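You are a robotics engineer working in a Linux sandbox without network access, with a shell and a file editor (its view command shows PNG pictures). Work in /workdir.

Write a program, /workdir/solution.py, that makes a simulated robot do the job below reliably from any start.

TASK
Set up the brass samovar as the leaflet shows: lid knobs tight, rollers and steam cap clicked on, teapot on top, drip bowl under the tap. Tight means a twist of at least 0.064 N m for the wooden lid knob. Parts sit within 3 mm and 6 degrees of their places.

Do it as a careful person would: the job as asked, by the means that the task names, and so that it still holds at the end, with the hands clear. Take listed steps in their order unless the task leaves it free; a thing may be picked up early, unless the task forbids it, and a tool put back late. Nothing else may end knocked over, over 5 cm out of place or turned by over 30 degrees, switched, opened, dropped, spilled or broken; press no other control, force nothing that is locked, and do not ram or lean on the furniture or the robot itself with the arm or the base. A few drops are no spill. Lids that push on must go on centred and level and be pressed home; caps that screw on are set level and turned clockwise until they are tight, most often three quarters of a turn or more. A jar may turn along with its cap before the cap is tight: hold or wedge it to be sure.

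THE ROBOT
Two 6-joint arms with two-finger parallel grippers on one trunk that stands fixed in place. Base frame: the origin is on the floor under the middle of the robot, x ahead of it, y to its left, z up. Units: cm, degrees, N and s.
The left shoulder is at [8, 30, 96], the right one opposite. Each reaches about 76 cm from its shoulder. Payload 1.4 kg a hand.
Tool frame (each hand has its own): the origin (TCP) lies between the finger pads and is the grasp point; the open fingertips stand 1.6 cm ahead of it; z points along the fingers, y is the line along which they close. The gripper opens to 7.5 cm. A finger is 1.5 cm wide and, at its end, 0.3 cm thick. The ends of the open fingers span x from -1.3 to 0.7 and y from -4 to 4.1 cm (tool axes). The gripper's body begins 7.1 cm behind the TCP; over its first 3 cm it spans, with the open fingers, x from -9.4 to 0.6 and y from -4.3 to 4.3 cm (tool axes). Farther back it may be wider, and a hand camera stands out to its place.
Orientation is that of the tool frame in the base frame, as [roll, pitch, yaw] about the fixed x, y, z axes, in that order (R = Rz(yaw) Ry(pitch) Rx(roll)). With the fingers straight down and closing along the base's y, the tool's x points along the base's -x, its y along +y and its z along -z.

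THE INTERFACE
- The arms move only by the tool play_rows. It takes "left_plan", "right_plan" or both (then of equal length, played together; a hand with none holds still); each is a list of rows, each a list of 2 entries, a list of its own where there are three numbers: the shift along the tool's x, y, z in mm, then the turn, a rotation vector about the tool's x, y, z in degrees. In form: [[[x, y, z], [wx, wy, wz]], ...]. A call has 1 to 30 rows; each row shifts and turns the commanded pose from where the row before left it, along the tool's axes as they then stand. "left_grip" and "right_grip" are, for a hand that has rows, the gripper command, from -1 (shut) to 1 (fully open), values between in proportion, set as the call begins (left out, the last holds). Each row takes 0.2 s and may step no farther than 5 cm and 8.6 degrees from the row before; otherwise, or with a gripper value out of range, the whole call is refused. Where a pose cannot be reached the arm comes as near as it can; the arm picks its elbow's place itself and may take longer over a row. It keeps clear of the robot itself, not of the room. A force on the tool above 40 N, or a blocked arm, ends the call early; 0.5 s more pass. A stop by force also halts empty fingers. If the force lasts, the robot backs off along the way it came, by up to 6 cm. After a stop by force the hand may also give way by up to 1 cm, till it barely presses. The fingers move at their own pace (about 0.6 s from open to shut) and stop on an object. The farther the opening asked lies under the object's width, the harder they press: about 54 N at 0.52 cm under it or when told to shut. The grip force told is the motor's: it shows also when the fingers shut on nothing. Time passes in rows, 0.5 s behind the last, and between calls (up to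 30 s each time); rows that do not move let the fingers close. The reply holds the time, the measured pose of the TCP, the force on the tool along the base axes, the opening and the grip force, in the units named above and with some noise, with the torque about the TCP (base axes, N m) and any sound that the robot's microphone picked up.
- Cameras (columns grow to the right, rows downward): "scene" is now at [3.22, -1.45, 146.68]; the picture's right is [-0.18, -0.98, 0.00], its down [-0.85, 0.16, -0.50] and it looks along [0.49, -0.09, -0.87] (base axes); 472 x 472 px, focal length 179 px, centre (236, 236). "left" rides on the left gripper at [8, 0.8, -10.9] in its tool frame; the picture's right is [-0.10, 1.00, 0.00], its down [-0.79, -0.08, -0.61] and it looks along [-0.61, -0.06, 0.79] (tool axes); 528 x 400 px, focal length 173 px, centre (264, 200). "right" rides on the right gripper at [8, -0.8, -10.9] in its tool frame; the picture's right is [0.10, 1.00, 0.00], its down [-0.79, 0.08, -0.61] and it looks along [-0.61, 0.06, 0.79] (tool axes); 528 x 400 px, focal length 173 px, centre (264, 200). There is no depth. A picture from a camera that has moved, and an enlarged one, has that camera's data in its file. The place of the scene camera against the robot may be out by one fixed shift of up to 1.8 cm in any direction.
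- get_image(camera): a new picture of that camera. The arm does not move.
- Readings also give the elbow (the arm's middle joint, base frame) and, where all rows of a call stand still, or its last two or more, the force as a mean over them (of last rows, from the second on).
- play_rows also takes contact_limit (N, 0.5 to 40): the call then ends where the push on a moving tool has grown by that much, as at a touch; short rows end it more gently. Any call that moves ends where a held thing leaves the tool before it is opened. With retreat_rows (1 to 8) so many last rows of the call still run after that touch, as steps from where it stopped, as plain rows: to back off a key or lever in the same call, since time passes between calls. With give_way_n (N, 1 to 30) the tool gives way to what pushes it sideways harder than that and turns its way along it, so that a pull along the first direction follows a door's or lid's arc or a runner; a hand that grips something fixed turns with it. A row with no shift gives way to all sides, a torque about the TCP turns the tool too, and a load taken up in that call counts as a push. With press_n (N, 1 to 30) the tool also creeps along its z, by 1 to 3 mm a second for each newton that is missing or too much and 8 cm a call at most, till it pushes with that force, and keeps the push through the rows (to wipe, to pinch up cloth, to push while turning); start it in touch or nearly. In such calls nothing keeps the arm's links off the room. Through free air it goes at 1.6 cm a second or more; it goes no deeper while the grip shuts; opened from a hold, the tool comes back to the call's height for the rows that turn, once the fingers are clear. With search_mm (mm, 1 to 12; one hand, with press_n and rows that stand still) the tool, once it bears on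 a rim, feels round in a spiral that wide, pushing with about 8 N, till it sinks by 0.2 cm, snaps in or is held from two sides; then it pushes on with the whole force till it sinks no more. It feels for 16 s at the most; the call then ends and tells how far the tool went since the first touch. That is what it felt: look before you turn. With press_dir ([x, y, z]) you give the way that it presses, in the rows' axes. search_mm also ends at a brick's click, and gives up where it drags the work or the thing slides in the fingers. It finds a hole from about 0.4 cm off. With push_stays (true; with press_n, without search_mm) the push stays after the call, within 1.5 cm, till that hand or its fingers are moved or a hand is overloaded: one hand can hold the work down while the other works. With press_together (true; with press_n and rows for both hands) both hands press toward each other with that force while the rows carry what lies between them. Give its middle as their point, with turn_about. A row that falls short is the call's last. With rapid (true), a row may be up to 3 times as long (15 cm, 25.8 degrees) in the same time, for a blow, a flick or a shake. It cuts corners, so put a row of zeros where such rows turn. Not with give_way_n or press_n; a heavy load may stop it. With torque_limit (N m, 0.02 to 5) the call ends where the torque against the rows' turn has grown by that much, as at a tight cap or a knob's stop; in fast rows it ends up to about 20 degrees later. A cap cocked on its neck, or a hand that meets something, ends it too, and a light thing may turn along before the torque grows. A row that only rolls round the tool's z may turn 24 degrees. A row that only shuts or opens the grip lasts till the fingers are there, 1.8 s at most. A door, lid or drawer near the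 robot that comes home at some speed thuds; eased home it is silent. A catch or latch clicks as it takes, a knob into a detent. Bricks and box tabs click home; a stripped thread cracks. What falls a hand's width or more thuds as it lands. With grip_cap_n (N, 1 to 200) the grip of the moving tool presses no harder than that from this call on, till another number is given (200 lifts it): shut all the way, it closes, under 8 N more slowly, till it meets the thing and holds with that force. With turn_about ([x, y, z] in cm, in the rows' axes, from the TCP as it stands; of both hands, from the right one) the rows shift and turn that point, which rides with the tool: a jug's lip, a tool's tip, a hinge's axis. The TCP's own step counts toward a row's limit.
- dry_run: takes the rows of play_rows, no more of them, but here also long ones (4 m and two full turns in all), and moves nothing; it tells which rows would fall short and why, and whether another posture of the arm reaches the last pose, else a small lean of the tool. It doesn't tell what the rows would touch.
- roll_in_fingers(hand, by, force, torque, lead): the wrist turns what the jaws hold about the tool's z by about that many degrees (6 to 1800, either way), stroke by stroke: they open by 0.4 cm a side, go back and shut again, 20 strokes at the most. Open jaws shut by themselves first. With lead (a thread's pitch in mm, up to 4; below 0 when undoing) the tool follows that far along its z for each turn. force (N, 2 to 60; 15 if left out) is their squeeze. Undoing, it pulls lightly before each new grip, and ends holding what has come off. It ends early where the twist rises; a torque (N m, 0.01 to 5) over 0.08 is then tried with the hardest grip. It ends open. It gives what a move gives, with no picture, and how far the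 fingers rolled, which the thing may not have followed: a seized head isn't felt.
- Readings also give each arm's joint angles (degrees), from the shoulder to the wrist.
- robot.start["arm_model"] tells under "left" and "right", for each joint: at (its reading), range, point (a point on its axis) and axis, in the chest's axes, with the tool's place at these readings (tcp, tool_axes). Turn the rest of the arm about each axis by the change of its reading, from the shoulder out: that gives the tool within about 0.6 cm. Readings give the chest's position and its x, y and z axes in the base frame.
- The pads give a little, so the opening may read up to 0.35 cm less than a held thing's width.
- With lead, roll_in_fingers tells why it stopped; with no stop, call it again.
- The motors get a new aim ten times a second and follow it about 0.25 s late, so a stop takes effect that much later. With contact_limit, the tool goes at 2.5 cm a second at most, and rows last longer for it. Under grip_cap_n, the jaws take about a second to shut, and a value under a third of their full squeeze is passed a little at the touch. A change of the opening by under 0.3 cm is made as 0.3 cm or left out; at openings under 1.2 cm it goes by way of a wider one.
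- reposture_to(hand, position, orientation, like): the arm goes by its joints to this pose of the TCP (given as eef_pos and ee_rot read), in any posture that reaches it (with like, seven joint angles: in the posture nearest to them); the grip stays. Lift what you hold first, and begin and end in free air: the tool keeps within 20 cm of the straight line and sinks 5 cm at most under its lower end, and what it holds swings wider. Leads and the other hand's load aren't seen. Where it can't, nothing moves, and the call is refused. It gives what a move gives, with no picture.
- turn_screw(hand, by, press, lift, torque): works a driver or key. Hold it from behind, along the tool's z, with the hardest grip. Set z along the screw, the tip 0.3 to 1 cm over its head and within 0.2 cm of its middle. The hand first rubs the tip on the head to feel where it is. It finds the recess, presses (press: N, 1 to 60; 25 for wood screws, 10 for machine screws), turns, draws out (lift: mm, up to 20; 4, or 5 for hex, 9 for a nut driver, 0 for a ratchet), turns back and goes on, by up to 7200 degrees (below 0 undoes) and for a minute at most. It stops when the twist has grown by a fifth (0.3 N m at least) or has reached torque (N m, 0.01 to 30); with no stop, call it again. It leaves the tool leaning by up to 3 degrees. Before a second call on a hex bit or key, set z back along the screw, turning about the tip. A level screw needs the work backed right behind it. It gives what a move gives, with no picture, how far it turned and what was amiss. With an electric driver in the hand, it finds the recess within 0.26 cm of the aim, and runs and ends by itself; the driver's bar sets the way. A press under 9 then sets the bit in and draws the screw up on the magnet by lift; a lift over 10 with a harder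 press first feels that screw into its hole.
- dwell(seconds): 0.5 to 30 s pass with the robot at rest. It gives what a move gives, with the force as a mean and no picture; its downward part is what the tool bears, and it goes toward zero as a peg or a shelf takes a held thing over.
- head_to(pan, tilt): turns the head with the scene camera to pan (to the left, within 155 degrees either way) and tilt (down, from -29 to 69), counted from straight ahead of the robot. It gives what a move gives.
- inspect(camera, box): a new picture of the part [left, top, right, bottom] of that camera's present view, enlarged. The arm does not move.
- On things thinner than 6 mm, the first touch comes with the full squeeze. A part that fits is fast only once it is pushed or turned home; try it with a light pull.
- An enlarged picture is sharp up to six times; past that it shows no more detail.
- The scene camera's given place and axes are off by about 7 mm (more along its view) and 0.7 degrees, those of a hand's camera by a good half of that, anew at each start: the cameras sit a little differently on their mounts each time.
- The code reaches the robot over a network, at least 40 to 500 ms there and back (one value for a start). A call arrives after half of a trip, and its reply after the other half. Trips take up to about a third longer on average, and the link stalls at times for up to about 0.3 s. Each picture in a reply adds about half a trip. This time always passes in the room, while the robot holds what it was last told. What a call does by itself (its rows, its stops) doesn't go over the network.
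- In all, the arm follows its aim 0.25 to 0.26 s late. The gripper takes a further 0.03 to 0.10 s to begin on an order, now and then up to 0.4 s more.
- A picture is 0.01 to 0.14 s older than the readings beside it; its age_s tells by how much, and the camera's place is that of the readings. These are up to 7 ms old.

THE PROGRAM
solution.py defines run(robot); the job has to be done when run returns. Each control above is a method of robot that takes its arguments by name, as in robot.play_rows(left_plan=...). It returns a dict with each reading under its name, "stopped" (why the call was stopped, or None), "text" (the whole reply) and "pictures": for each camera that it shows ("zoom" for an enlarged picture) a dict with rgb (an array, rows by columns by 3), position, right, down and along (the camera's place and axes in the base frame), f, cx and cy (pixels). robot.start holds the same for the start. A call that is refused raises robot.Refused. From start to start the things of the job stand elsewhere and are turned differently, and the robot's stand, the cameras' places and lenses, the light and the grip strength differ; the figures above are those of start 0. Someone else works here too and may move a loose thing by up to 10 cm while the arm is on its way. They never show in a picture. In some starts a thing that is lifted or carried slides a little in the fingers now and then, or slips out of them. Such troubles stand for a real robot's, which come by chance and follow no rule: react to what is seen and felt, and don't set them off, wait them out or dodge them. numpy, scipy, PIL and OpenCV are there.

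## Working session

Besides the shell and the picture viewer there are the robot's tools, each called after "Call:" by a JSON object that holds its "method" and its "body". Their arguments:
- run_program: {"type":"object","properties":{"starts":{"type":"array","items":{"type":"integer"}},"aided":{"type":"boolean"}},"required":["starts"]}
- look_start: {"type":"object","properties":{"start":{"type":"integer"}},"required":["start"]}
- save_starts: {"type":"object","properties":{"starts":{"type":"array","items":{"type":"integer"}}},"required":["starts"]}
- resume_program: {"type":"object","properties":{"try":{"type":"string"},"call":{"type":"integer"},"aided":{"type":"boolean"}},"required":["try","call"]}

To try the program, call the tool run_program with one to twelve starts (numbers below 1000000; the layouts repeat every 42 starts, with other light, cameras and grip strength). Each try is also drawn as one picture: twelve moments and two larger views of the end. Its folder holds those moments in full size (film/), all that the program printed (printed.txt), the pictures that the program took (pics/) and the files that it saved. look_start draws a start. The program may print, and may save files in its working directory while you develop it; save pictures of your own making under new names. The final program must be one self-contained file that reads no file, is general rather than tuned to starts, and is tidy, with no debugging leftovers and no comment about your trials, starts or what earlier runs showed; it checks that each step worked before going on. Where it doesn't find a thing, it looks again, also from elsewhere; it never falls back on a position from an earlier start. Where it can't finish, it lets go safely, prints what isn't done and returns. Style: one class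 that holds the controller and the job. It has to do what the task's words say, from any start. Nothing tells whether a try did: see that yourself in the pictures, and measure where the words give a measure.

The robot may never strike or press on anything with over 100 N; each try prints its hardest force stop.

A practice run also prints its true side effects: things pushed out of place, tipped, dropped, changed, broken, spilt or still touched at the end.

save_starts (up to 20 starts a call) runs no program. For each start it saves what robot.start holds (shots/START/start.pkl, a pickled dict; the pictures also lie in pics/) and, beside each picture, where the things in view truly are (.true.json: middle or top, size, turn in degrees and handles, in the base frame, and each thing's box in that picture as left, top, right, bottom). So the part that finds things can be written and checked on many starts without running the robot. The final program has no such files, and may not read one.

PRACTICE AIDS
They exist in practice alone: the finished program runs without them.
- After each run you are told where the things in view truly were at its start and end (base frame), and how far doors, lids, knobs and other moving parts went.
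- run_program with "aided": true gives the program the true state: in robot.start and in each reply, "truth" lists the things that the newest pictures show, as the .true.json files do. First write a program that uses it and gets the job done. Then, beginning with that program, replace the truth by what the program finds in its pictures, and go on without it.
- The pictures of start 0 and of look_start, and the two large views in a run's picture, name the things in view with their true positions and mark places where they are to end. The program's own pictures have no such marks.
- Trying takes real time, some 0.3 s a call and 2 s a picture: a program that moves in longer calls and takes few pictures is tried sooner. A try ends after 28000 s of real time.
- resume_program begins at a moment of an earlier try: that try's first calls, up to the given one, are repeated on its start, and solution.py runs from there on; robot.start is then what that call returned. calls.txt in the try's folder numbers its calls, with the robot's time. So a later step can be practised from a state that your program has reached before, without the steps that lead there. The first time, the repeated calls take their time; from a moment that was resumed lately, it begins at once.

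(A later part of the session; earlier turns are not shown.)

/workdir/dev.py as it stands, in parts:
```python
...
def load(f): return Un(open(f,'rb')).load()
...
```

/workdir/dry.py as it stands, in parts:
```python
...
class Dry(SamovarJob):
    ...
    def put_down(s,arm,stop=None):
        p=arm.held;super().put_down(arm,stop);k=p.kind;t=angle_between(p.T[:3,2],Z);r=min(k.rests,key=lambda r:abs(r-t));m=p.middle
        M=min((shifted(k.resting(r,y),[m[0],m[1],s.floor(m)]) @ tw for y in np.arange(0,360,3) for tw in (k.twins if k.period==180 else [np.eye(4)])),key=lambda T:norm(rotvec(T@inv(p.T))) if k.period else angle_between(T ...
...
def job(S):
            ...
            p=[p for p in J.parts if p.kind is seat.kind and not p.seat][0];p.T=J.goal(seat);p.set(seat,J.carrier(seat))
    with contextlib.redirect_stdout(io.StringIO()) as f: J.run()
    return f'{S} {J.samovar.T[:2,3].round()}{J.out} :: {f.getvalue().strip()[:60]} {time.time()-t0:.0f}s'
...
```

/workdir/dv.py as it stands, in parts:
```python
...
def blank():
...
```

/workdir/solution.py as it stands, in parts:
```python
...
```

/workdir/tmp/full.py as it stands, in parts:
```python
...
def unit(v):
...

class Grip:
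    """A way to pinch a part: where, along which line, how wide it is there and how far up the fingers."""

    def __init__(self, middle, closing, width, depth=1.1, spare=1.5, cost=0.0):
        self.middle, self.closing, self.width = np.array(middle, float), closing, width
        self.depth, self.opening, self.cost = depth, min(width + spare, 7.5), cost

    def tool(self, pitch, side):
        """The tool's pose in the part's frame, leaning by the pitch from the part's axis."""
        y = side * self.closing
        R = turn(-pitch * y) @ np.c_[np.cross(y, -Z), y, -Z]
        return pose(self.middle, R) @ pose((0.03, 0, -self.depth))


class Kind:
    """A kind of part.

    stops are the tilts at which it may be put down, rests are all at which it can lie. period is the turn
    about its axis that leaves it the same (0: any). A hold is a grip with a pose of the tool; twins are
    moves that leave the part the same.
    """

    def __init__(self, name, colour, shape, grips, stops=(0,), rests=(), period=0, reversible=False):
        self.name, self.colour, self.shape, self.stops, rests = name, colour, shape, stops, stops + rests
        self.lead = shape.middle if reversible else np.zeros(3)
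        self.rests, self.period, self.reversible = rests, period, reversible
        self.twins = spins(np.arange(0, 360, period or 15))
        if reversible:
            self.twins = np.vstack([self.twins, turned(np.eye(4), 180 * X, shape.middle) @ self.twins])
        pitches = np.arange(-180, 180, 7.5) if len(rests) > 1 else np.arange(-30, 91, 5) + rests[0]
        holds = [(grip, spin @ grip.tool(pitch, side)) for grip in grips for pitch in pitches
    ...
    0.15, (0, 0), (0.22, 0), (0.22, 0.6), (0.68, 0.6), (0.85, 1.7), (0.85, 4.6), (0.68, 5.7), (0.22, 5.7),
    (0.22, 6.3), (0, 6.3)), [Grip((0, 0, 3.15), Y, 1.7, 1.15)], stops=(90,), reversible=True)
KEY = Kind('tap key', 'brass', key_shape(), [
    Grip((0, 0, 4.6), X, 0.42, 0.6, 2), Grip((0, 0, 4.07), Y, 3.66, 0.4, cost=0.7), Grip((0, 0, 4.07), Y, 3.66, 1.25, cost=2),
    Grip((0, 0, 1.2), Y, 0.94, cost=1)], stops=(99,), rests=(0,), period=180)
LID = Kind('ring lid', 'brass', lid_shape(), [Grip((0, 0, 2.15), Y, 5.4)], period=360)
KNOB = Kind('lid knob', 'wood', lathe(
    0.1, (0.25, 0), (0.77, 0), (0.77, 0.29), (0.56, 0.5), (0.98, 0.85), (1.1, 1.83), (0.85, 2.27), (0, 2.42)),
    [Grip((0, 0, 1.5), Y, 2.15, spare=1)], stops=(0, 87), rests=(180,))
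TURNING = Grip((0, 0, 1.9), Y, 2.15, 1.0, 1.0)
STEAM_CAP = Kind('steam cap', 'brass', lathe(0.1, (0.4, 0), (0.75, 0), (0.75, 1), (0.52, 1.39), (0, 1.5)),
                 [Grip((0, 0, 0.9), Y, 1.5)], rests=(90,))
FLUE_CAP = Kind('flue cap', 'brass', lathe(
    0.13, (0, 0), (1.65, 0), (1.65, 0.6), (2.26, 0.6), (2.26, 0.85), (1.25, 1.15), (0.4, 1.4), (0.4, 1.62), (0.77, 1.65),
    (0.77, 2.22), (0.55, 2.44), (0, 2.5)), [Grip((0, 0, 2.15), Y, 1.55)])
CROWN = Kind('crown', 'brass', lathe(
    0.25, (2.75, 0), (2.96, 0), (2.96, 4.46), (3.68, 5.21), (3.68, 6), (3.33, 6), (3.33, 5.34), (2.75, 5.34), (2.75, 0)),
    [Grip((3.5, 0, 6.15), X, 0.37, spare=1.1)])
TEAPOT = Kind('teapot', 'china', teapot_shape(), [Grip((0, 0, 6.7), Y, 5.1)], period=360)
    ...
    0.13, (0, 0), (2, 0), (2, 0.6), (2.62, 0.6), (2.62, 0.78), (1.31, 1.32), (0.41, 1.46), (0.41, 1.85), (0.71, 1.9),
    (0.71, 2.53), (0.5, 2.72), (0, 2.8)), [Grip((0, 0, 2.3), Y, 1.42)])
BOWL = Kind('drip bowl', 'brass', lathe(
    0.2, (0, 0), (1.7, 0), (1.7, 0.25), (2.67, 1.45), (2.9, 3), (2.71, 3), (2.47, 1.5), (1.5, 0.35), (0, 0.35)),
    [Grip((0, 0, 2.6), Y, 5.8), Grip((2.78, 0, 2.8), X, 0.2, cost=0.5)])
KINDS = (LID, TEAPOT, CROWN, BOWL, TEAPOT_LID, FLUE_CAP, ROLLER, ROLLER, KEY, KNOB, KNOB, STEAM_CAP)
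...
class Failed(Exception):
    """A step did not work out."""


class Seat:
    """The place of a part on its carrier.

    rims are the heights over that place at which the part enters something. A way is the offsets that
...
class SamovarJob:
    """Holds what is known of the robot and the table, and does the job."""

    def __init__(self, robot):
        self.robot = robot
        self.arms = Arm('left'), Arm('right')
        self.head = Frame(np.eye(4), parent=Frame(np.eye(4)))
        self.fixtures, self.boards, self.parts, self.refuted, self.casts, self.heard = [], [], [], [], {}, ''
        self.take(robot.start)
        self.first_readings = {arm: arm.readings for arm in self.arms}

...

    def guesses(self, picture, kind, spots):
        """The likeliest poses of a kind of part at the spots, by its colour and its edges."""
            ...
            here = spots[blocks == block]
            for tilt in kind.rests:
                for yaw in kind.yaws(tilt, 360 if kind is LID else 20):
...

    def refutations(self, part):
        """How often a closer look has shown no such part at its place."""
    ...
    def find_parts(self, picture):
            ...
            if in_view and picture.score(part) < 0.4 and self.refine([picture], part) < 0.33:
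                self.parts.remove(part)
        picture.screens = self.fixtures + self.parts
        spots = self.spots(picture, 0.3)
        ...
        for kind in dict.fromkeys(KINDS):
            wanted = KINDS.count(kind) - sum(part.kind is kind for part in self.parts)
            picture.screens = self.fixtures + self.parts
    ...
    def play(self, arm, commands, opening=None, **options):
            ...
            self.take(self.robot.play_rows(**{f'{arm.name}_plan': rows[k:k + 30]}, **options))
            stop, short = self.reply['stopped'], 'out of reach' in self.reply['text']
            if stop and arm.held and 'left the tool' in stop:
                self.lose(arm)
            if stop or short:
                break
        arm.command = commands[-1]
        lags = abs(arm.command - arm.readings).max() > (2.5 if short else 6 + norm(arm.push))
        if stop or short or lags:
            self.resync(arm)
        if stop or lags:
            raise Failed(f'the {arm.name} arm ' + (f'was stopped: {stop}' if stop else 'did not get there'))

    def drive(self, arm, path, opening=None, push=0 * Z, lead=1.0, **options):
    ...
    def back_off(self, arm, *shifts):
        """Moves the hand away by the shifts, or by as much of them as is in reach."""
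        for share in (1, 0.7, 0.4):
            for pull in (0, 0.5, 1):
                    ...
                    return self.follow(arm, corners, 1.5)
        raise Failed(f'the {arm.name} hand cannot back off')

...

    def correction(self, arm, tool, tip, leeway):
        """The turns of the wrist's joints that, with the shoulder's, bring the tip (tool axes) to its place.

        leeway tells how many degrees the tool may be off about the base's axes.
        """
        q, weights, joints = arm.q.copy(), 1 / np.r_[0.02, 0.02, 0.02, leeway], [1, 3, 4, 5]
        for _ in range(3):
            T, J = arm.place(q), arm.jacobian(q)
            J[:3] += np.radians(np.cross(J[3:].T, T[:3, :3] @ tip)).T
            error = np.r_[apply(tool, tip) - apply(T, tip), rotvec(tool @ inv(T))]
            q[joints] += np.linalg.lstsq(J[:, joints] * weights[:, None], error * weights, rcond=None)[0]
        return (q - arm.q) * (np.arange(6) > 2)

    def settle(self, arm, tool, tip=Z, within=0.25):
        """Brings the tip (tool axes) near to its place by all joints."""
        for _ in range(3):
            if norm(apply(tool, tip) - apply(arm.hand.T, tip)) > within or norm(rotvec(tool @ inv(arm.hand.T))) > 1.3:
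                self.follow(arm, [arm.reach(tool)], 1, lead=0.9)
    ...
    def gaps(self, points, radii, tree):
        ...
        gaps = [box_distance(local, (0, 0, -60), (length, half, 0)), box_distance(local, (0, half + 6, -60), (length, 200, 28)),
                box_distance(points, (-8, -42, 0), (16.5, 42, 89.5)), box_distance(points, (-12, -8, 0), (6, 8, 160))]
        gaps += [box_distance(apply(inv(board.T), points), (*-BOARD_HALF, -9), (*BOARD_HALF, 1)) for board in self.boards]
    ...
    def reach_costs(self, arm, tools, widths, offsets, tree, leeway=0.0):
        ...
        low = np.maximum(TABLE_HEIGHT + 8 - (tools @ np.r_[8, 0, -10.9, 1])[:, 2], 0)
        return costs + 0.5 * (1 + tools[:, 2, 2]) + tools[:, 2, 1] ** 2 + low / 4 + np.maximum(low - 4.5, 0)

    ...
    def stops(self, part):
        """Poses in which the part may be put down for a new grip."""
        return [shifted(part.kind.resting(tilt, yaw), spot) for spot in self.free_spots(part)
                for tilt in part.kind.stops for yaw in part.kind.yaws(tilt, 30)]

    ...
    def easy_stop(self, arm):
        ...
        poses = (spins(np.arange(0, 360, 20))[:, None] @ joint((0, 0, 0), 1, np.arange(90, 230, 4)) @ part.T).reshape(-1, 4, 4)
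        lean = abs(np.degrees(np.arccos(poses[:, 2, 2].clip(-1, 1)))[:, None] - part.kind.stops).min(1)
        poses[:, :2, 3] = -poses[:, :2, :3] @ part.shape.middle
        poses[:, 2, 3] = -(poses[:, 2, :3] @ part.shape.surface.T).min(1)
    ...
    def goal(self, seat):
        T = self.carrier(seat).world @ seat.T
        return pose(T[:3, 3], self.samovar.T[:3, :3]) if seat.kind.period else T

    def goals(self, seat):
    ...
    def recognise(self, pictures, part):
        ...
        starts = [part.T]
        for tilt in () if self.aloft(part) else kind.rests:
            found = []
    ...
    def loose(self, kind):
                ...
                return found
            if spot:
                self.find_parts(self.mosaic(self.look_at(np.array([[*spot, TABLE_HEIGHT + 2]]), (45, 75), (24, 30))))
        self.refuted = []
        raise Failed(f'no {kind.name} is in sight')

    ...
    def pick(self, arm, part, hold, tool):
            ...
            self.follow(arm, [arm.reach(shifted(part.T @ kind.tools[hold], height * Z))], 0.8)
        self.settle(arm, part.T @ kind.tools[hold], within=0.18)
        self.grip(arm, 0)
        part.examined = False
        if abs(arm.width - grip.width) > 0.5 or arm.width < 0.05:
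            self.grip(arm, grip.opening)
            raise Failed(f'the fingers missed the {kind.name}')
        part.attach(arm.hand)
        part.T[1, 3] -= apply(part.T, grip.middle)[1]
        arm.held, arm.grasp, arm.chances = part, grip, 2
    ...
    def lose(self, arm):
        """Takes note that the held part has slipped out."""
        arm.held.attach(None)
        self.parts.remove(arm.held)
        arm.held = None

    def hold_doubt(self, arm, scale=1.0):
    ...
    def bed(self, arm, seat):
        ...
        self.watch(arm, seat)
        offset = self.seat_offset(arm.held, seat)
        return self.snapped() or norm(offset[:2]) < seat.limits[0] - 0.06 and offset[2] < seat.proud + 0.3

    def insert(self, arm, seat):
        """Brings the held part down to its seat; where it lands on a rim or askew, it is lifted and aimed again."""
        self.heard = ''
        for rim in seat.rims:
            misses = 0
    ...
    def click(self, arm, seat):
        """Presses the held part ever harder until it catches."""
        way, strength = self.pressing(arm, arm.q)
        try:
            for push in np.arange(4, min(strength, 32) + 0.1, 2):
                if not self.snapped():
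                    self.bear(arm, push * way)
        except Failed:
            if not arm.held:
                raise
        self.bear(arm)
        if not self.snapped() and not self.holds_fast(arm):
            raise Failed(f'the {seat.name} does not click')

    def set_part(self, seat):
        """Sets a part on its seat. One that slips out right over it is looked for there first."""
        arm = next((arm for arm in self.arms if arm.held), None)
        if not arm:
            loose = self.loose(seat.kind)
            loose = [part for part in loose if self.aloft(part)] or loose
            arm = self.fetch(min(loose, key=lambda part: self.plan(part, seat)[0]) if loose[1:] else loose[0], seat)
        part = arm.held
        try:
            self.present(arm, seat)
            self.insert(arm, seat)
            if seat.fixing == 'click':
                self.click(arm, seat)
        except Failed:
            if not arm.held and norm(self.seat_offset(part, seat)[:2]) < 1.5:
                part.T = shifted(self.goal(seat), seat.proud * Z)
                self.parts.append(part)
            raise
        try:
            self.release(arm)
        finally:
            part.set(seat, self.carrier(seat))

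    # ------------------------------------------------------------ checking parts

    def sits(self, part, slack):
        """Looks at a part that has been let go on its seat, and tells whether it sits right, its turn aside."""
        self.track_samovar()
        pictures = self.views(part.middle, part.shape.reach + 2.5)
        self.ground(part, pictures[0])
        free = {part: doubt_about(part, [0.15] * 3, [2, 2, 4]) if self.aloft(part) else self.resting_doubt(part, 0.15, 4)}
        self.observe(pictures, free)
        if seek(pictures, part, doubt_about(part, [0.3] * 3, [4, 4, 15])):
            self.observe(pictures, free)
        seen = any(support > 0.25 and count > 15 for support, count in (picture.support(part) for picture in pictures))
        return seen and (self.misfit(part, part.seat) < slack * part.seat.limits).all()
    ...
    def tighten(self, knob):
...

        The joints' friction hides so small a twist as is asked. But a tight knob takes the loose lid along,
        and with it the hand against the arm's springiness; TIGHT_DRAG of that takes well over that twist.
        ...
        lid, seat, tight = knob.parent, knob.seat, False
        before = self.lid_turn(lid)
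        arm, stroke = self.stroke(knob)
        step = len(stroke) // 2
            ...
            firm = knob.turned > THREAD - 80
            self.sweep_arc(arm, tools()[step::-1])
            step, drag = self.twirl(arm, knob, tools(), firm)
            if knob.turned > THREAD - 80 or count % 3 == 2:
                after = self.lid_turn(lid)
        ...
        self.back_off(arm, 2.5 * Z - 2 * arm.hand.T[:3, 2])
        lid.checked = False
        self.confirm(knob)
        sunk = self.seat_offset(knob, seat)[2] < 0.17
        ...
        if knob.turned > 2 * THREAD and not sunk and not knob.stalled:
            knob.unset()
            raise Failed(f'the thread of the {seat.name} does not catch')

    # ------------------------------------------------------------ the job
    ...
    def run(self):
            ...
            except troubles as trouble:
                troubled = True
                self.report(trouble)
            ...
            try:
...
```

```bash
cd /workdir && rm -rf tmp/src_ctx9 && cp -r src tmp/src_ctx9 && cat > tmp/e1.py <<'E'
from ed import *
# ---- parts
between('c_parts','class Grip:','    def tool(self, pitch, side):','''class Grip:
    """A way to pinch a part: where, along which line, how wide it is there and how far up the fingers.

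    Where there is little to take hold of, the fingertips sink a little further, till they touch.
    """

    def __init__(self, middle, closing, width, depth=1.1, spare=1.5, cost=0.0, sink=0.0):
        self.middle, self.closing, self.width = np.array(middle, float), closing, width
        self.depth, self.opening, self.cost, self.sink = depth, min(width + spare, 7.5), cost, sink

''')
between('c_parts','class Kind:','        self.twins = spins(','''class Kind:
    """A kind of part.

    rests are the tilts at which it is usually found, falls those at which it may lie after a fall, and stops
    those at which it may be let go, the best first. period is the turn about its axis that leaves it the
    same (0: any). A hold is a grip with a pose of the tool; twins are moves that leave the part the same.
    """

    def __init__(self, name, colour, shape, grips, rests=(0,), falls=(), stops=(0,), period=0, reversible=False):
        self.name, self.colour, self.shape, self.period, self.reversible = name, colour, shape, period, reversible
        self.rests, self.falls, self.stops = rests, falls, stops
        self.lead = shape.middle if reversible else np.zeros(3)
''')
sub('c_parts',"if len(rests) > 1 else","if len(rests + falls) > 1 else")
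sub('c_parts',"[Grip((0, 0, 3.15), Y, 1.7, 1.15)], stops=(90,), reversible=True)","[Grip((0, 0, 3.15), Y, 1.7, 1.15)], rests=(90,), stops=(90,), reversible=True)")
between('c_parts',"KEY = Kind(","LID = Kind(","""KEY = Kind('tap key', 'brass', key_shape(), [
    Grip((0, 0, 4.6), X, 0.42, 0.6, 2), Grip((0, 0, 4.07), Y, 3.66, 0.4, cost=0.7),
    Grip((0, 0, 4.07), Y, 3.66, 1.25, cost=2, sink=0.2), Grip((0, 0, 1.1), Y, 1.25, spare=1.2, cost=1)],
    rests=(99, 0), stops=(99,), period=180)
""")
sub('c_parts',"spare=1)], stops=(0, 87), rests=(180,))","spare=1)], rests=(0, 87, 180), stops=(0, 87))")
sub('c_parts',"TURNING = Grip((0, 0, 1.9)","TURNING = Grip((0, 0, 2.0)")
sub('c_parts',"[Grip((0, 0, 0.9), Y, 1.5)], rests=(90,))","[Grip((0, 0, 0.9), Y, 1.5)], rests=(0, 90), falls=(180,), stops=(0, 90))")
sub('c_parts',"(0, 2.5)), [Grip((0, 0, 2.15), Y, 1.55)])","(0, 2.5)), [Grip((0, 0, 2.15), Y, 1.55), Grip((0, 0, 0.72), Y, 4.5, 0.8, cost=2)],\n    falls=(137,), stops=(0, 35))")
sub('c_parts',"    [Grip((3.5, 0, 6.15), X, 0.37, spare=1.1)])","    [Grip((3.5, 0, 6.15), X, 0.37, spare=0.7, sink=0.25), Grip((0, 0, 1.4), Y, 5.92, 0.9, cost=2)],\n    falls=(82, 180), stops=(0, 20, 82))")
sub('c_parts',"(0, 2.8)), [Grip((0, 0, 2.3), Y, 1.42)])","(0, 2.8)), [Grip((0, 0, 2.3), Y, 1.42), Grip((0, 0, 0.69), Y, 5.22, 0.8, cost=2)],\n    falls=(137,), stops=(0, 35))")
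sub('c_parts',"X, 0.2, cost=0.5)])","X, 0.2, cost=0.5)], falls=(180,), stops=(0, 60, 85))")
# ---- head
sub('f_head','''    """A step did not work out."""
''','''    """A step did not work out."""


class Missing(Failed):
    """A part is nowhere to be seen."""
''')
sub('f_head','''        self.take(robot.start)
''','''        self.fallen, self.begun, self.fixed = set(), set(), set()
        self.take(robot.start)
''')
sub('f_head','''    """Holds what is known of the robot and the table, and does the job."""''','''    """Holds what is known of the robot and the table, and does the job.

    fallen are the kinds of parts that may lie in odd ways. begun are the seats to which a part has been
    brought, and fixed those on which one has clicked or been put on its thread.
    """''')
# ---- see
sub('g_see','''    def guesses(self''','''    def rests(self, kind):
        return kind.rests + kind.falls * (kind in self.fallen)

    def guesses(self''')
sub('g_see',"for tilt in kind.rests:","for tilt in self.rests(kind):")
sub('g_see',"                self.parts.remove(part)\n","                self.forget(part)\n")
sub('g_see','''    def refutations(self''','''    def forget(self, part):
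        self.parts = [other for other in self.parts if not other.carried_by(part)]

    def missing(self, kind):
        return KINDS.count(kind) - sum(part.kind is kind for part in self.parts)

    def refutations(self''')
sub('g_see',"wanted = KINDS.count(kind) - sum(part.kind is kind for part in self.parts)","wanted = self.missing(kind)")
sub('j_look',"else kind.rests:","else self.rests(kind):")
sub('j_look',"        self.parts.remove(part)\n        self.refuted","        self.forget(part)\n        self.refuted")
sub('j_look','''            if spot:
''','''            self.fallen.add(kind)
            if spot:
''')
sub('j_look',"raise Failed(f'no {kind.name} is in sight')","raise Missing(f'no {kind.name} is in sight')")
# ---- move
sub('h_move','''            stop, short = self.reply['stopped'], 'out of reach' in self.reply['text']
''','''            stop, short = self.reply['stopped'], 'out of reach' in self.reply['text']
            fell = 'thud' in str(self.reply.get('heard'))
''')
sub('h_move',"            if stop or short:\n                break\n        arm.command = commands[-1]","            if stop or short or fell:\n                break\n        arm.command = commands[-1]")
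sub('h_move','''        if stop or short or lags:
            self.resync(arm)
        if stop or lags:
            raise Failed(f'the {arm.name} arm ' + (f'was stopped: {stop}' if stop else 'did not get there'))
''','''        if stop or short or fell or lags:
            self.resync(arm)
        if stop or fell or lags:
            raise Failed(stop or ('something has fallen' if fell else f'the {arm.name} arm did not get there'))
''')
between('h_move','''        for share in (1, 0.7, 0.4):''','''        raise Failed(f'the {arm.name} hand cannot back off')''','''        for share, bend, pull in itertools.product((1, 0.7, 0.4), (38, 0), (0, 0.5, 1)):
            inward = pull * unit((arm.shoulder - arm.hand.T[:3, 3]) * [1, 1, 0])
            corners = np.array([arm.reach(shifted(arm.hand.T, share * shift + inward)) for shift in shifts])
            if arm.room(corners).min() > 1 and corners[:, 2].min() > bend:
                return self.follow(arm, corners, 1.5)
''')
between('h_move','''    def correction(self''','''    def settle(self''','''    def correction(self, arm, tool, tip, leeway):
        """The joints' turns after which the shoulder alone lowers the tip (tool axes) to its place.

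        They are the wrist's, helped by the elbow only where the wrist can't, and keep the tip near its
        height. leeway tells how many degrees the tool may be off about the base's axes.
        """
        turns, weights, reluctance = np.zeros(6), 1 / np.r_[0.02, 0.02, 0.02, leeway], np.diag([1e3, 0, 4, 0, 0, 0])
        for _ in range(3):
            T, J = arm.place(arm.q + turns), arm.jacobian(arm.q + turns)
            J[:3] += np.radians(np.cross(J[3:].T, T[:3, :3] @ tip)).T
            error = np.r_[apply(tool, tip) - apply(T, tip), rotvec(tool @ inv(T))]
            turns += np.linalg.lstsq(np.vstack([J * weights[:, None], reluctance]),
                                     np.r_[error * weights, -reluctance @ turns], rcond=None)[0]
        rise = J[2, 2:] @ turns[2:]
        return np.r_[0, (np.clip(rise, -0.25, 0.8) - rise) / J[2, 1], turns[2:]]

''')
# ---- plan
sub('i_plan',"(16.5, 42, 89.5)","(18, 42, 89.5)")
sub('i_plan',"        return costs + 0.5 * (1 + tools[:, 2, 2]) + tools","        lean = np.interp(tools[:, 2, 2], (-1, -0.55, 0.2), (0, 0.22, 4.3))\n        return costs + lean + tools")
sub('i_plan','''        return [shifted(part.kind.resting(tilt, yaw), spot) for spot in self.free_spots(part)
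                for tilt in part.kind.stops for yaw in part.kind.yaws(tilt, 30)]''','''        kind, most = part.kind, max(angle_between(part.T[:3, 2], Z) + 15, part.kind.stops[0])
        return [shifted(kind.resting(tilt, yaw), spot) for spot in self.free_spots(part)
                for tilt in kind.stops if tilt <= most for yaw in kind.yaws(tilt, 30)]''')
sub('i_plan',"""        lean = abs(np.degrees(np.arccos(poses[:, 2, 2].clip(-1, 1)))[:, None] - part.kind.stops).min(1)
""","""        tilts = np.degrees(np.arccos(poses[:, 2, 2].clip(-1, 1)))
        lean = np.min([abs(tilts - tilt) + 20 * k for k, tilt in enumerate(part.kind.stops)], 0)
""")
sub('i_plan','''        T = self.carrier(seat).world @ seat.T
        return pose(T[:3, 3], self.samovar.T[:3, :3]) if seat.kind.period else T
''','''        """Where a part belongs. The play of those that are stacked is not let add up."""
        T = self.carrier(seat).world @ seat.T
        if not seat.T[:2, 3].any():
            T[:2, 3] = (T[:2, 3] + self.samovar.T[:2, 3]) / 2
        return pose(T[:3, 3], self.samovar.T[:3, :3]) if seat.kind.period else T
''')
# ---- job
sub('k_job','''        self.settle(arm, part.T @ kind.tools[hold], within=0.18)
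        self.grip(arm, 0)
''','''        self.settle(arm, part.T @ kind.tools[hold], within=0.18)
        self.lower(arm, shifted(part.T @ kind.tools[hold], -grip.sink * Z), Z)
        self.grip(arm, 0)
''')
sub('k_job','''            self.grip(arm, grip.opening)
            raise Failed(f'the fingers missed''','''            self.grip(arm, grip.opening)
            if self.aloft(part):
                self.refute(part)
            raise Failed(f'the fingers missed''')
sub('k_job','''        arm.held.attach(None)
        self.parts.remove(arm.held)
        arm.held = None
''','''        self.fallen.add(arm.held.kind)
        self.forget(arm.held)
        arm.held = None
''')
sub('k_job','''        offset = self.seat_offset(arm.held, seat)
        return self.snapped() or norm(offset[:2]) < seat.limits[0] - 0.06 and offset[2] < seat.proud + 0.3
''','''        offset = self.seat_offset(arm.held, seat)
        if offset[2] < -0.7:
            raise Failed(f'the {seat.name} does not meet its seat')
        return self.snapped() or norm(offset[:2]) < seat.limits[0] - 0.06 and offset[2] < seat.proud + 0.3
''')
sub('k_job',"        self.heard = ''\n        for rim","        for rim")
between('k_job','''        way, strength = self.pressing(arm, arm.q)''','''    # ------------------------------------------------------------ checking parts''','''        way, strength = self.pressing(arm, arm.q)
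        for push in np.arange(4, min(strength, 32) + 0.1, 2):
            if not self.snapped():
                self.bear(arm, push * way)
        self.bear(arm)
        if not self.snapped() and not self.holds_fast(arm):
            raise Failed(f'the {seat.name} does not click')

    def choose_part(self, seat):
        """The part to set next. One that went missing on its way to the seat is looked for there too."""
        if seat in self.begun and self.missing(seat.kind):
            self.begun.remove(seat)
            self.parts.append(Part(seat.kind, shifted(self.goal(seat), seat.proud * Z)))
        loose = self.loose(seat.kind)
        loose = [part for part in loose if self.aloft(part)] or loose
        return min(loose, key=lambda part: self.plan(part, seat)[0]) if loose[1:] else loose[0]

    def set_part(self, seat):
        """Sets a part on its seat, unless it is found to be fixed there already."""
        arm = next((arm for arm in self.arms if arm.held), None)
        part = arm.held if arm else self.choose_part(seat)
        if not arm and seat in self.fixed and self.aloft(part):
            self.examine(part)
            if (self.misfit(part, seat) < seat.limits).all():
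                return part.set(seat, self.carrier(seat))
        arm = arm or self.fetch(part, seat)
        self.begun.add(seat)
        self.heard = ''
        try:
            self.present(arm, seat)
            self.insert(arm, seat)
            if seat.fixing == 'click':
                self.click(arm, seat)
        except Failed:
            if not (arm.held and seat.fixing == 'click' and self.snapped()):
                raise
        if seat.fixing:
            self.fixed.add(seat)
        try:
            self.release(arm)
        finally:
            part.set(seat, self.carrier(seat))

''')
sub('k_job','''its turn aside."""
        self.track_samovar()
''','''its turn aside."""
        lid = part.parent if part.seat.fixing else part
        if lid is self.carrier(SEATS[4]) is not self.samovar:
            self.lid_turn(lid)
        else:
            self.track_samovar()
''')
sub('k_job',"seen = any(support > 0.25 and count > 15","seen = any(support > 0.33 and count > 15")
sub('k_job','''        before = self.lid_turn(lid)
''','''        before, lid.checked = self.lid_turn(lid), False
''')
sub('k_job','''            self.sweep_arc(arm, tools()[step::-1])
''','''            back = tools()[[step, *range(step, -1, -1), 0]]
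            self.sweep_arc(arm, [back[0], *shifted(back, 0.55 * Z), shifted(back[-1], 0.2 * Z), back[-1]])
''')
sub('k_job',"count % 3 == 2:","count % 2:")
sub('k_job','''        lid.checked = False
        self.confirm(knob)''','''        self.confirm(knob)''')
sub('k_job','''            knob.unset()
            raise Failed(f'the thread''','''            knob.unset()
            self.fixed.discard(seat)
            raise Failed(f'the thread''')
sub('k_job','''        But a tight knob takes''','''        But a tight knob takes''') if 0 else 0
sub('k_job','''        self.track_samovar()
        if len(self.parts) < len(KINDS)''','''        self.track_samovar()
        picture = self.picture(None, self.samovar.middle + 5 * Z, 18)
        for part in self.parts:
            part.checked &= picture.support(part)[1] < 40 or picture.score(part) > 0.4
        if len(self.parts) < len(KINDS)''')
sub('k_job','''                troubled = True
                self.report(trouble)''','''                troubled = True
                tries[seat] += 6 * isinstance(trouble, Missing)
                self.report(trouble)''')
E
python3 tmp/e1.py && python3 -c "import dv" && cat ed.py && grep -n "def loadrun\|def overlay\|def blank\|def truth\|def sheet" -A3 dv.py | head -40; ls runs/040_start11/pics | wc -l; ls runs/040_start11/pics | sed -n '300,304p'
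```

```text
def sub(f,a,b):
    f='/workdir/src/'+f+'.py' if '.' not in f else f
    s=open(f).read();assert s.count(a)==1,(f,a,s.count(a));open(f,'w').write(s.replace(a,b))
def between(f,a,b,new):
    f='/workdir/src/'+f+'.py' if '.' not in f else f
    s=open(f).read();i=s.index(a);j=s.index(b,i) if b else len(s);open(f,'w').write(s[:i]+new+s[j:])
11:def overlay(pic,scale=1.5,label='',flip=False,things=None):
12-    im=cv2.resize(pic.rgb,None,fx=scale,fy=scale,interpolation=cv2.INTER_CUBIC)
13-    for t in (things or pic.things):
14-        _,px,n,_,o=pic.edges(t)
--
20:def sheet(ims,cols,out='/workdir/tmp/a.png'):
21-    w=max(i.shape[1] for i in ims);h=max(i.shape[0] for i in ims);cols=min(cols,len(ims))
22-    M=np.zeros((h*((len(ims)+cols-1)//cols),w*cols,3),np.uint8)
23-    for k,i in enumerate(ims): M[(k//cols)*h:(k//cols)*h+i.shape[0],(k%cols)*w:(k%cols)*w+i.shape[1]]=i
--
42:def loadrun(d):
43-    G={}
44-    for f in sorted(glob.glob(d+'/0*.pkl')):
45-        p=pickle.load(open(f,'rb'));G.setdefault(p['tag'],[]).append(p)
--
60:def truth(s):
61-    d={}
62-    for c in ('scene','left','right'):
63-        for t in json.load(open(f'/workdir/shots/{s}/pics/000_{c}.true.json'))['things']: d[(t['name'],tuple(t['centre']))]=t
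--
65:def blank():
66-    return SamovarJob(type('R',(),dict(start=pickle.load(open('/workdir/shots/0/start.pkl','rb'))))())
1954
1195_right.png
1196_zoom.json
1196_zoom.png
1197_zoom.json
1197_zoom.png
```

```bash
cd /workdir && cat > tmp/t1.py <<'E'
import sys;sys.path.insert(0,'/workdir')
from dev import *
import pv
from PIL import Image
def pic(run,call,J):
    m=pv.picmap(run)[0];k=min(q for q in m if q>=call);f=m[k];d=json.load(open(f[:-4]+'.json'))
    d={**d,'rgb':np.array(Image.open(f).convert('RGB'))}
    return k,Picture(dict(rgb=d['rgb'],f=d.get('f') or d['focal_px'],cx=d['cx'],cy=d['cy'],cast=J.casts[J.head]),J.head,J.fixtures[:4]+J.parts)
if __name__=='__main__':
  for run,ck,calls in (('040_start11',609,(864,1056,1064)),('040_start1',663,(686,705)),('040_start3',int(sorted(glob.glob('runs/040_start3/ck_*'))[-1][-7:-3]),(845,856))):
    J=blank();st,start=load(f'runs/{run}/ck_{ck:04d}.pk');J.__dict__.update(st)
    for c in calls:
        k,P=pic(run,c,J);print(run,k,round(P.f),[(p.kind.name,round(P.support(p)[0],2),P.support(p)[1],round(P.score(p),2)) for p in J.parts if p.seat])
E
python3 -c "
import json,glob;print(json.load(open('/workdir/runs/040_start11/pics/1196_zoom.json')))"; python3 tmp/t1.py
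```

```text
{'position': [47.89, -22.98, 93.27], 'right': [-0.206, 0.9731, 0.103], 'down': [0.2823, -0.0417, 0.9585], 'along': [0.9369, 0.2265, -0.2661], 'f': 520.2, 'cx': 792.0, 'cy': 600.0, 'age_s': 0.083}
040_start11 864 538 [('ring lid', 0.29, 152, 0.11), ('handle roller', 0.17, 31, 0.05), ('tap key', 0.25, 53, 0.25), ('lid knob', 0.22, 31, 0.07), ('handle roller', 0.03, 31, 0.01)]
040_start11 1056 538 [('ring lid', 0.57, 158, 0.53), ('handle roller', 0.59, 31, 0.39), ('tap key', 0.3, 51, 0.3), ('lid knob', 0.11, 32, 0.03), ('handle roller', 0.7, 33, 0.44)]
040_start11 1064 538 [('ring lid', 0.59, 152, 0.53), ('handle roller', 0.61, 31, 0.39), ('tap key', 0.39, 53, 0.39), ('lid knob', 0.1, 31, 0.03), ('handle roller', 0.72, 31, 0.58)]
040_start1 686 519 [('ring lid', 0.55, 150, 0.55), ('handle roller', 0.63, 37, 0.33), ('handle roller', 0.62, 33, 0.5), ('tap key', 0.29, 50, 0.29), ('lid knob', 0.1, 31, 0.03), ('lid knob', 0.14, 34, 0.05)]
040_start1 705 519 [('ring lid', 0.61, 150, 0.61), ('handle roller', 0.41, 37, 0.19), ('handle roller', 0.64, 33, 0.51), ('tap key', 0.32, 50, 0.32), ('lid knob', 0.11, 31, 0.03), ('lid knob', 0.09, 34, 0.03)]
040_start3 845 474 [('ring lid', 0.71, 145, 0.71), ('flue cap', 0.67, 61, 0.62), ('handle roller', 0.79, 34, 0.69), ('tap key', 0.31, 44, 0.31), ('lid knob', 0.25, 29, 0.07), ('lid knob', 0.64, 29, 0.35), ('steam cap', 0.76, 19, 0.76), ('handle roller', 0.51, 38, 0.38)]
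040_start3 856 474 [('ring lid', 0.75, 145, 0.75), ('flue cap', 0.65, 61, 0.59), ('handle roller', 0.78, 34, 0.67), ('tap key', 0.32, 44, 0.32), ('lid knob', 0.78, 29, 0.49), ('lid knob', 0.77, 29, 0.49), ('steam cap', 0.75, 19, 0.75), ('handle roller', 0.65, 38, 0.47)]
```

```bash
cd /workdir && python3 - <<'E'
from ed import *
sub('k_job',"part.checked &= picture.support(part)[1] < 40 or picture.score(part) > 0.4","support, count = picture.support(part)\n            part.checked &= count < 25 or support > 0.22")
sub('dry.py',"r=min(k.rests,key","r=min(k.rests+k.falls,key")
sub('dry.py',"    with contextlib.redirect_stdout","""    if os.environ.get('FALL'):
        seat=SEATS[ONLY[0]];p=[p for p in J.parts if p.kind is seat.kind and not p.seat][0];J.scene=J.obstacles(p)
        while 1:
            c=np.r_[J.samovar.T[:2,3]+R.uniform([-22,-25],[4,25]),0];c[2]=J.floor(c)
            if J.scene.query(c+[[0,0,1],[0,0,3],[0,0,6]])[0].min()>p.shape.reach+.3 and c[0]>24 and J.floor(c,3)==J.floor(c,-3):break
        p.T=shifted(p.kind.resting(float(os.environ['FALL']),R.uniform(0,360)),c);J.out+=str(c[:2].round())
    with contextlib.redirect_stdout""")
E
python3 -c "import dv"; export OMP_NUM_THREADS=1; for c in "7 137" "8 82" "8 180" "10 137" "11 180" "6 180" "6 90"; do set -- $c; echo "-- seat $1 tilt $2"; ONLY=[$1] FALL=$2 timeout 170 python3 dry.py 0 3 4 11 12 19 | cut -c1-230; done
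```

```text
-- seat 7 tilt 137
0 [56. -8.][49. 14.] |7 L2.0t5(easy 72) L14.2t34v R0.3t37>e65 :: The samovar is set up. 57s
-- seat 8 tilt 82
0 [56. -8.][49. 14.] |8 R3.1t46[r4 0s]>e111 :: The samovar is set up. 4s
3 [42.  0.][ 32. -17.] |8 R1.1t37>e98 :: The samovar is set up. 4s
4 [ 45. -12.][27. -7.] |8 L3.3t16>e78 :: The samovar is set up. 4s
11 [63. -3.][ 52. -20.] |8 R2.3t47>e68 :: The samovar is set up. 3s
12 [56. -7.][41. 15.] |8 L1.3t22>e72 :: The samovar is set up. 3s
19 [57.  1.][46. 22.] |8 L1.1t30>e73 :: The samovar is set up. 3s
-- seat 8 tilt 180
0 [56. -8.][49. 14.] |8 L7.3t52v L1.4t26[r4 1s]>e68 :: The samovar is set up. 50s
3 [42.  0.][ 32. -17.] |8 L7.5t53v L1.5t22>e83 :: The samovar is set up. 52s
4 [ 45. -12.][27. -7.] |8 L7.4t53v L1.1t30[r4 0s]>e78 :: The samovar is set up. 49s
11 [63. -3.][ 52. -20.] |8 R7.4t52v R1.4t26>e69 :: The samovar is set up. 43s
12 [56. -7.][41. 15.] |8 L7.0t53v L1.3t22>e71 :: The samovar is set up. 50s
19 [57.  1.][46. 22.] |8 L7.1t53v R1.2t32[r4 0s]>e72 :: The samovar is set up. 51s
-- seat 10 tilt 137
0 [56. -8.][49. 14.] |10 R11.1t56v R1.4t53>e69 :: The samovar is set up. 36s
3 [42.  0.][ 32. -17.] |10 R2.0t15(easy 71) R7.1t42[r4 1s]>e128 :: The samovar is set up. 50s
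4 [ 45. -12.][27. -7.] |10 R2.0t2(easy 90) L2.0t2(easy 75) L2.0t11(easy 85) L8.5t42>e97 :: The samovar is set up. 118s
11 [63. -3.][44. -3.] |10 L5.8t40>e81 :: The samovar is set up. 31s
12 [56. -7.][41. 15.] |10 L6.4t40>e87 :: The samovar is set up. 33s
19 [57.  1.][46. 22.] |10 L6.4t39>e106 :: The samovar is set up. 31s
-- seat 11 tilt 180
Still running in the background as job /tmp/bash_jobs.1000/f6937235f786 (pid 10087).
```

```bash
cd /workdir; cat /tmp/bash_jobs.1000/f6937235f786/stdout | tail -22; cat /tmp/bash_jobs.1000/f6937235f786/rc 2>/dev/null; ps aux | grep dry.py | grep -v grep | wc -l; diff -rq src tmp/src_ctx9
```

```text
4 [ 45. -12.][27. -7.] |8 L7.4t53v L1.1t30[r4 0s]>e78 :: The samovar is set up. 49s
11 [63. -3.][ 52. -20.] |8 R7.4t52v R1.4t26>e69 :: The samovar is set up. 43s
12 [56. -7.][41. 15.] |8 L7.0t53v L1.3t22>e71 :: The samovar is set up. 50s
19 [57.  1.][46. 22.] |8 L7.1t53v R1.2t32[r4 0s]>e72 :: The samovar is set up. 51s
-- seat 10 tilt 137
0 [56. -8.][49. 14.] |10 R11.1t56v R1.4t53>e69 :: The samovar is set up. 36s
3 [42.  0.][ 32. -17.] |10 R2.0t15(easy 71) R7.1t42[r4 1s]>e128 :: The samovar is set up. 50s
4 [ 45. -12.][27. -7.] |10 R2.0t2(easy 90) L2.0t2(easy 75) L2.0t11(easy 85) L8.5t42>e97 :: The samovar is set up. 118s
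11 [63. -3.][44. -3.] |10 L5.8t40>e81 :: The samovar is set up. 31s
12 [56. -7.][41. 15.] |10 L6.4t40>e87 :: The samovar is set up. 33s
19 [57.  1.][46. 22.] |10 L6.4t39>e106 :: The samovar is set up. 31s
-- seat 11 tilt 180
0 [56. -8.][49. 14.] |11 L1.0t0(easy 106) L1.4t0(easy 107) !!no grip reaches the drip bowl |11 !!no grip reaches the drip bowl |11 !!no grip reaches the drip bowl |11 !!no grip reaches the drip bowl |11 !!no grip reaches the drip 
-- seat 6 tilt 180
0 [56. -8.][49. 14.] |6 R10.9t45 !!the steam cap lies badly in the fingers[hit -0.3 back_off](easy 91) |6 R4.3t0v L1.1t38>e69 :: The samovar is set up. 26s
-- seat 6 tilt 90
0 [56. -8.][49. 14.] |6 L4.5t0v L1.1t38>e67 :: The samovar is set up. 13s
3 [42.  0.][ 32. -17.] |6 R8.9t30>e104 :: The samovar is set up. 11s
4 [ 45. -12.][27. -7.] |6 L4.7t8v L1.1t30>e100 :: The samovar is set up. 13s
11 [63. -3.][ 56. -26.] |6 R6.0t15v L2.6t23>e84 :: The samovar is set up. 12s
12 [56. -7.][41. 15.] |6 L1.8t23>e85 :: The samovar is set up. 3s
19 [57.  1.][46. 22.] |6 L1.3t30>e86 :: The samovar is set up. 3s
0
0
Files src/c_parts.py and tmp/src_ctx9/c_parts.py differ
Files src/f_head.py and tmp/src_ctx9/f_head.py differ
Files src/g_see.py and tmp/src_ctx9/g_see.py differ
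Files src/h_move.py and tmp/src_ctx9/h_move.py differ
Files src/i_plan.py and tmp/src_ctx9/i_plan.py differ
Files src/j_look.py and tmp/src_ctx9/j_look.py differ
Files src/k_job.py and tmp/src_ctx9/k_job.py differ
```

```bash
cd /workdir && python3 - <<'E'
from ed import *
s=open('src/c_parts.py').read().replace("stops=(0, 35)","stops=(0, 60)").replace("stops=(0, 60, 85)","stops=(0, 60, 100)");open('src/c_parts.py','w').write(s)
sub('dry.py',"key=lambda r:abs(r-t));","key=lambda r:abs(r-t+{'drip bowl':25,'flue cap':12,'teapot lid':12}.get(k.name,0)));")
E
python3 -c "import dv"
export OMP_NUM_THREADS=1; ONLY=[11] FALL=180 timeout 200 python3 dry.py 0 3 | cut -c1-230;  ONLY=[7] FALL=137 timeout 200 python3 dry.py 0 3 4 11| cut -c1-230; timeout 150 python3 dry.py 11 1 | cut -c1-600
```

```text
0 [56. -8.][49. 14.] |11 L16.9t0v R0.6t38[noview]>e74 :: The samovar is set up. 54s
3 [42.  0.][ 32. -17.] |11 R1.0t0(easy 122) R1.5t0(easy 124) R1.2t7(easy 123) L13.2t15[r3 4s]v R1.0t15[r4 2s]>e86 :: The samovar is set up. 191s
0 [56. -8.][49. 14.] |7 R7.3t42[r4 0s]v R0.3t37>e65 :: The samovar is set up. 27s
3 [42.  0.][ 32. -17.] |7 R7.4t42v R0.4t30[r4 0s]>e74 :: The samovar is set up. 28s
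4 [ 45. -12.][27. -7.] |7 R8.0t47v R0.1t30>e80 :: The samovar is set up. 26s
11 [63. -3.][ 56. -26.] |7 R14.8t11v R1.4t52>e58 :: The samovar is set up. 26s
11 [63. -3.] |0 L0.7t30>e57 |1 L4.2t20v R1.1t30>e55 |2 L8.2t6v L5.2t24>e102 |3 L4.3t55>e52 |4 L2.8t53>e55 stl80 th |5 L4.6t33v R0.3t34>e65 str65 th |6 R1.5t45>e59 |7 R1.6t52>e53 |8 R2.2t60>e72 |9 R1.8t60>e53 |10 R5.9t60>e45 |11 R0.6t22>e65 :: The samovar is set up. 117s
1 [ 55. -13.] |0 L0.5t25>e66 |1 L3.2t10v R0.2t20>e64 |2 L2.4t53>e54 |3[r4 0s] R0.9t40>e73 |4 L1.7t53>e66 str80 th |5 L8.7t38v R0.4t34>e66 str80 th |6 R0.4t22[r4 0s]>e68 |7 R0.3t38>e78 |8 R1.0t38>e73 |9 R0.3t45>e73 |10[r4 0s] R1.1t45>e65 |11 R0.3t30>e102 :: The samovar is set up. 85s
```

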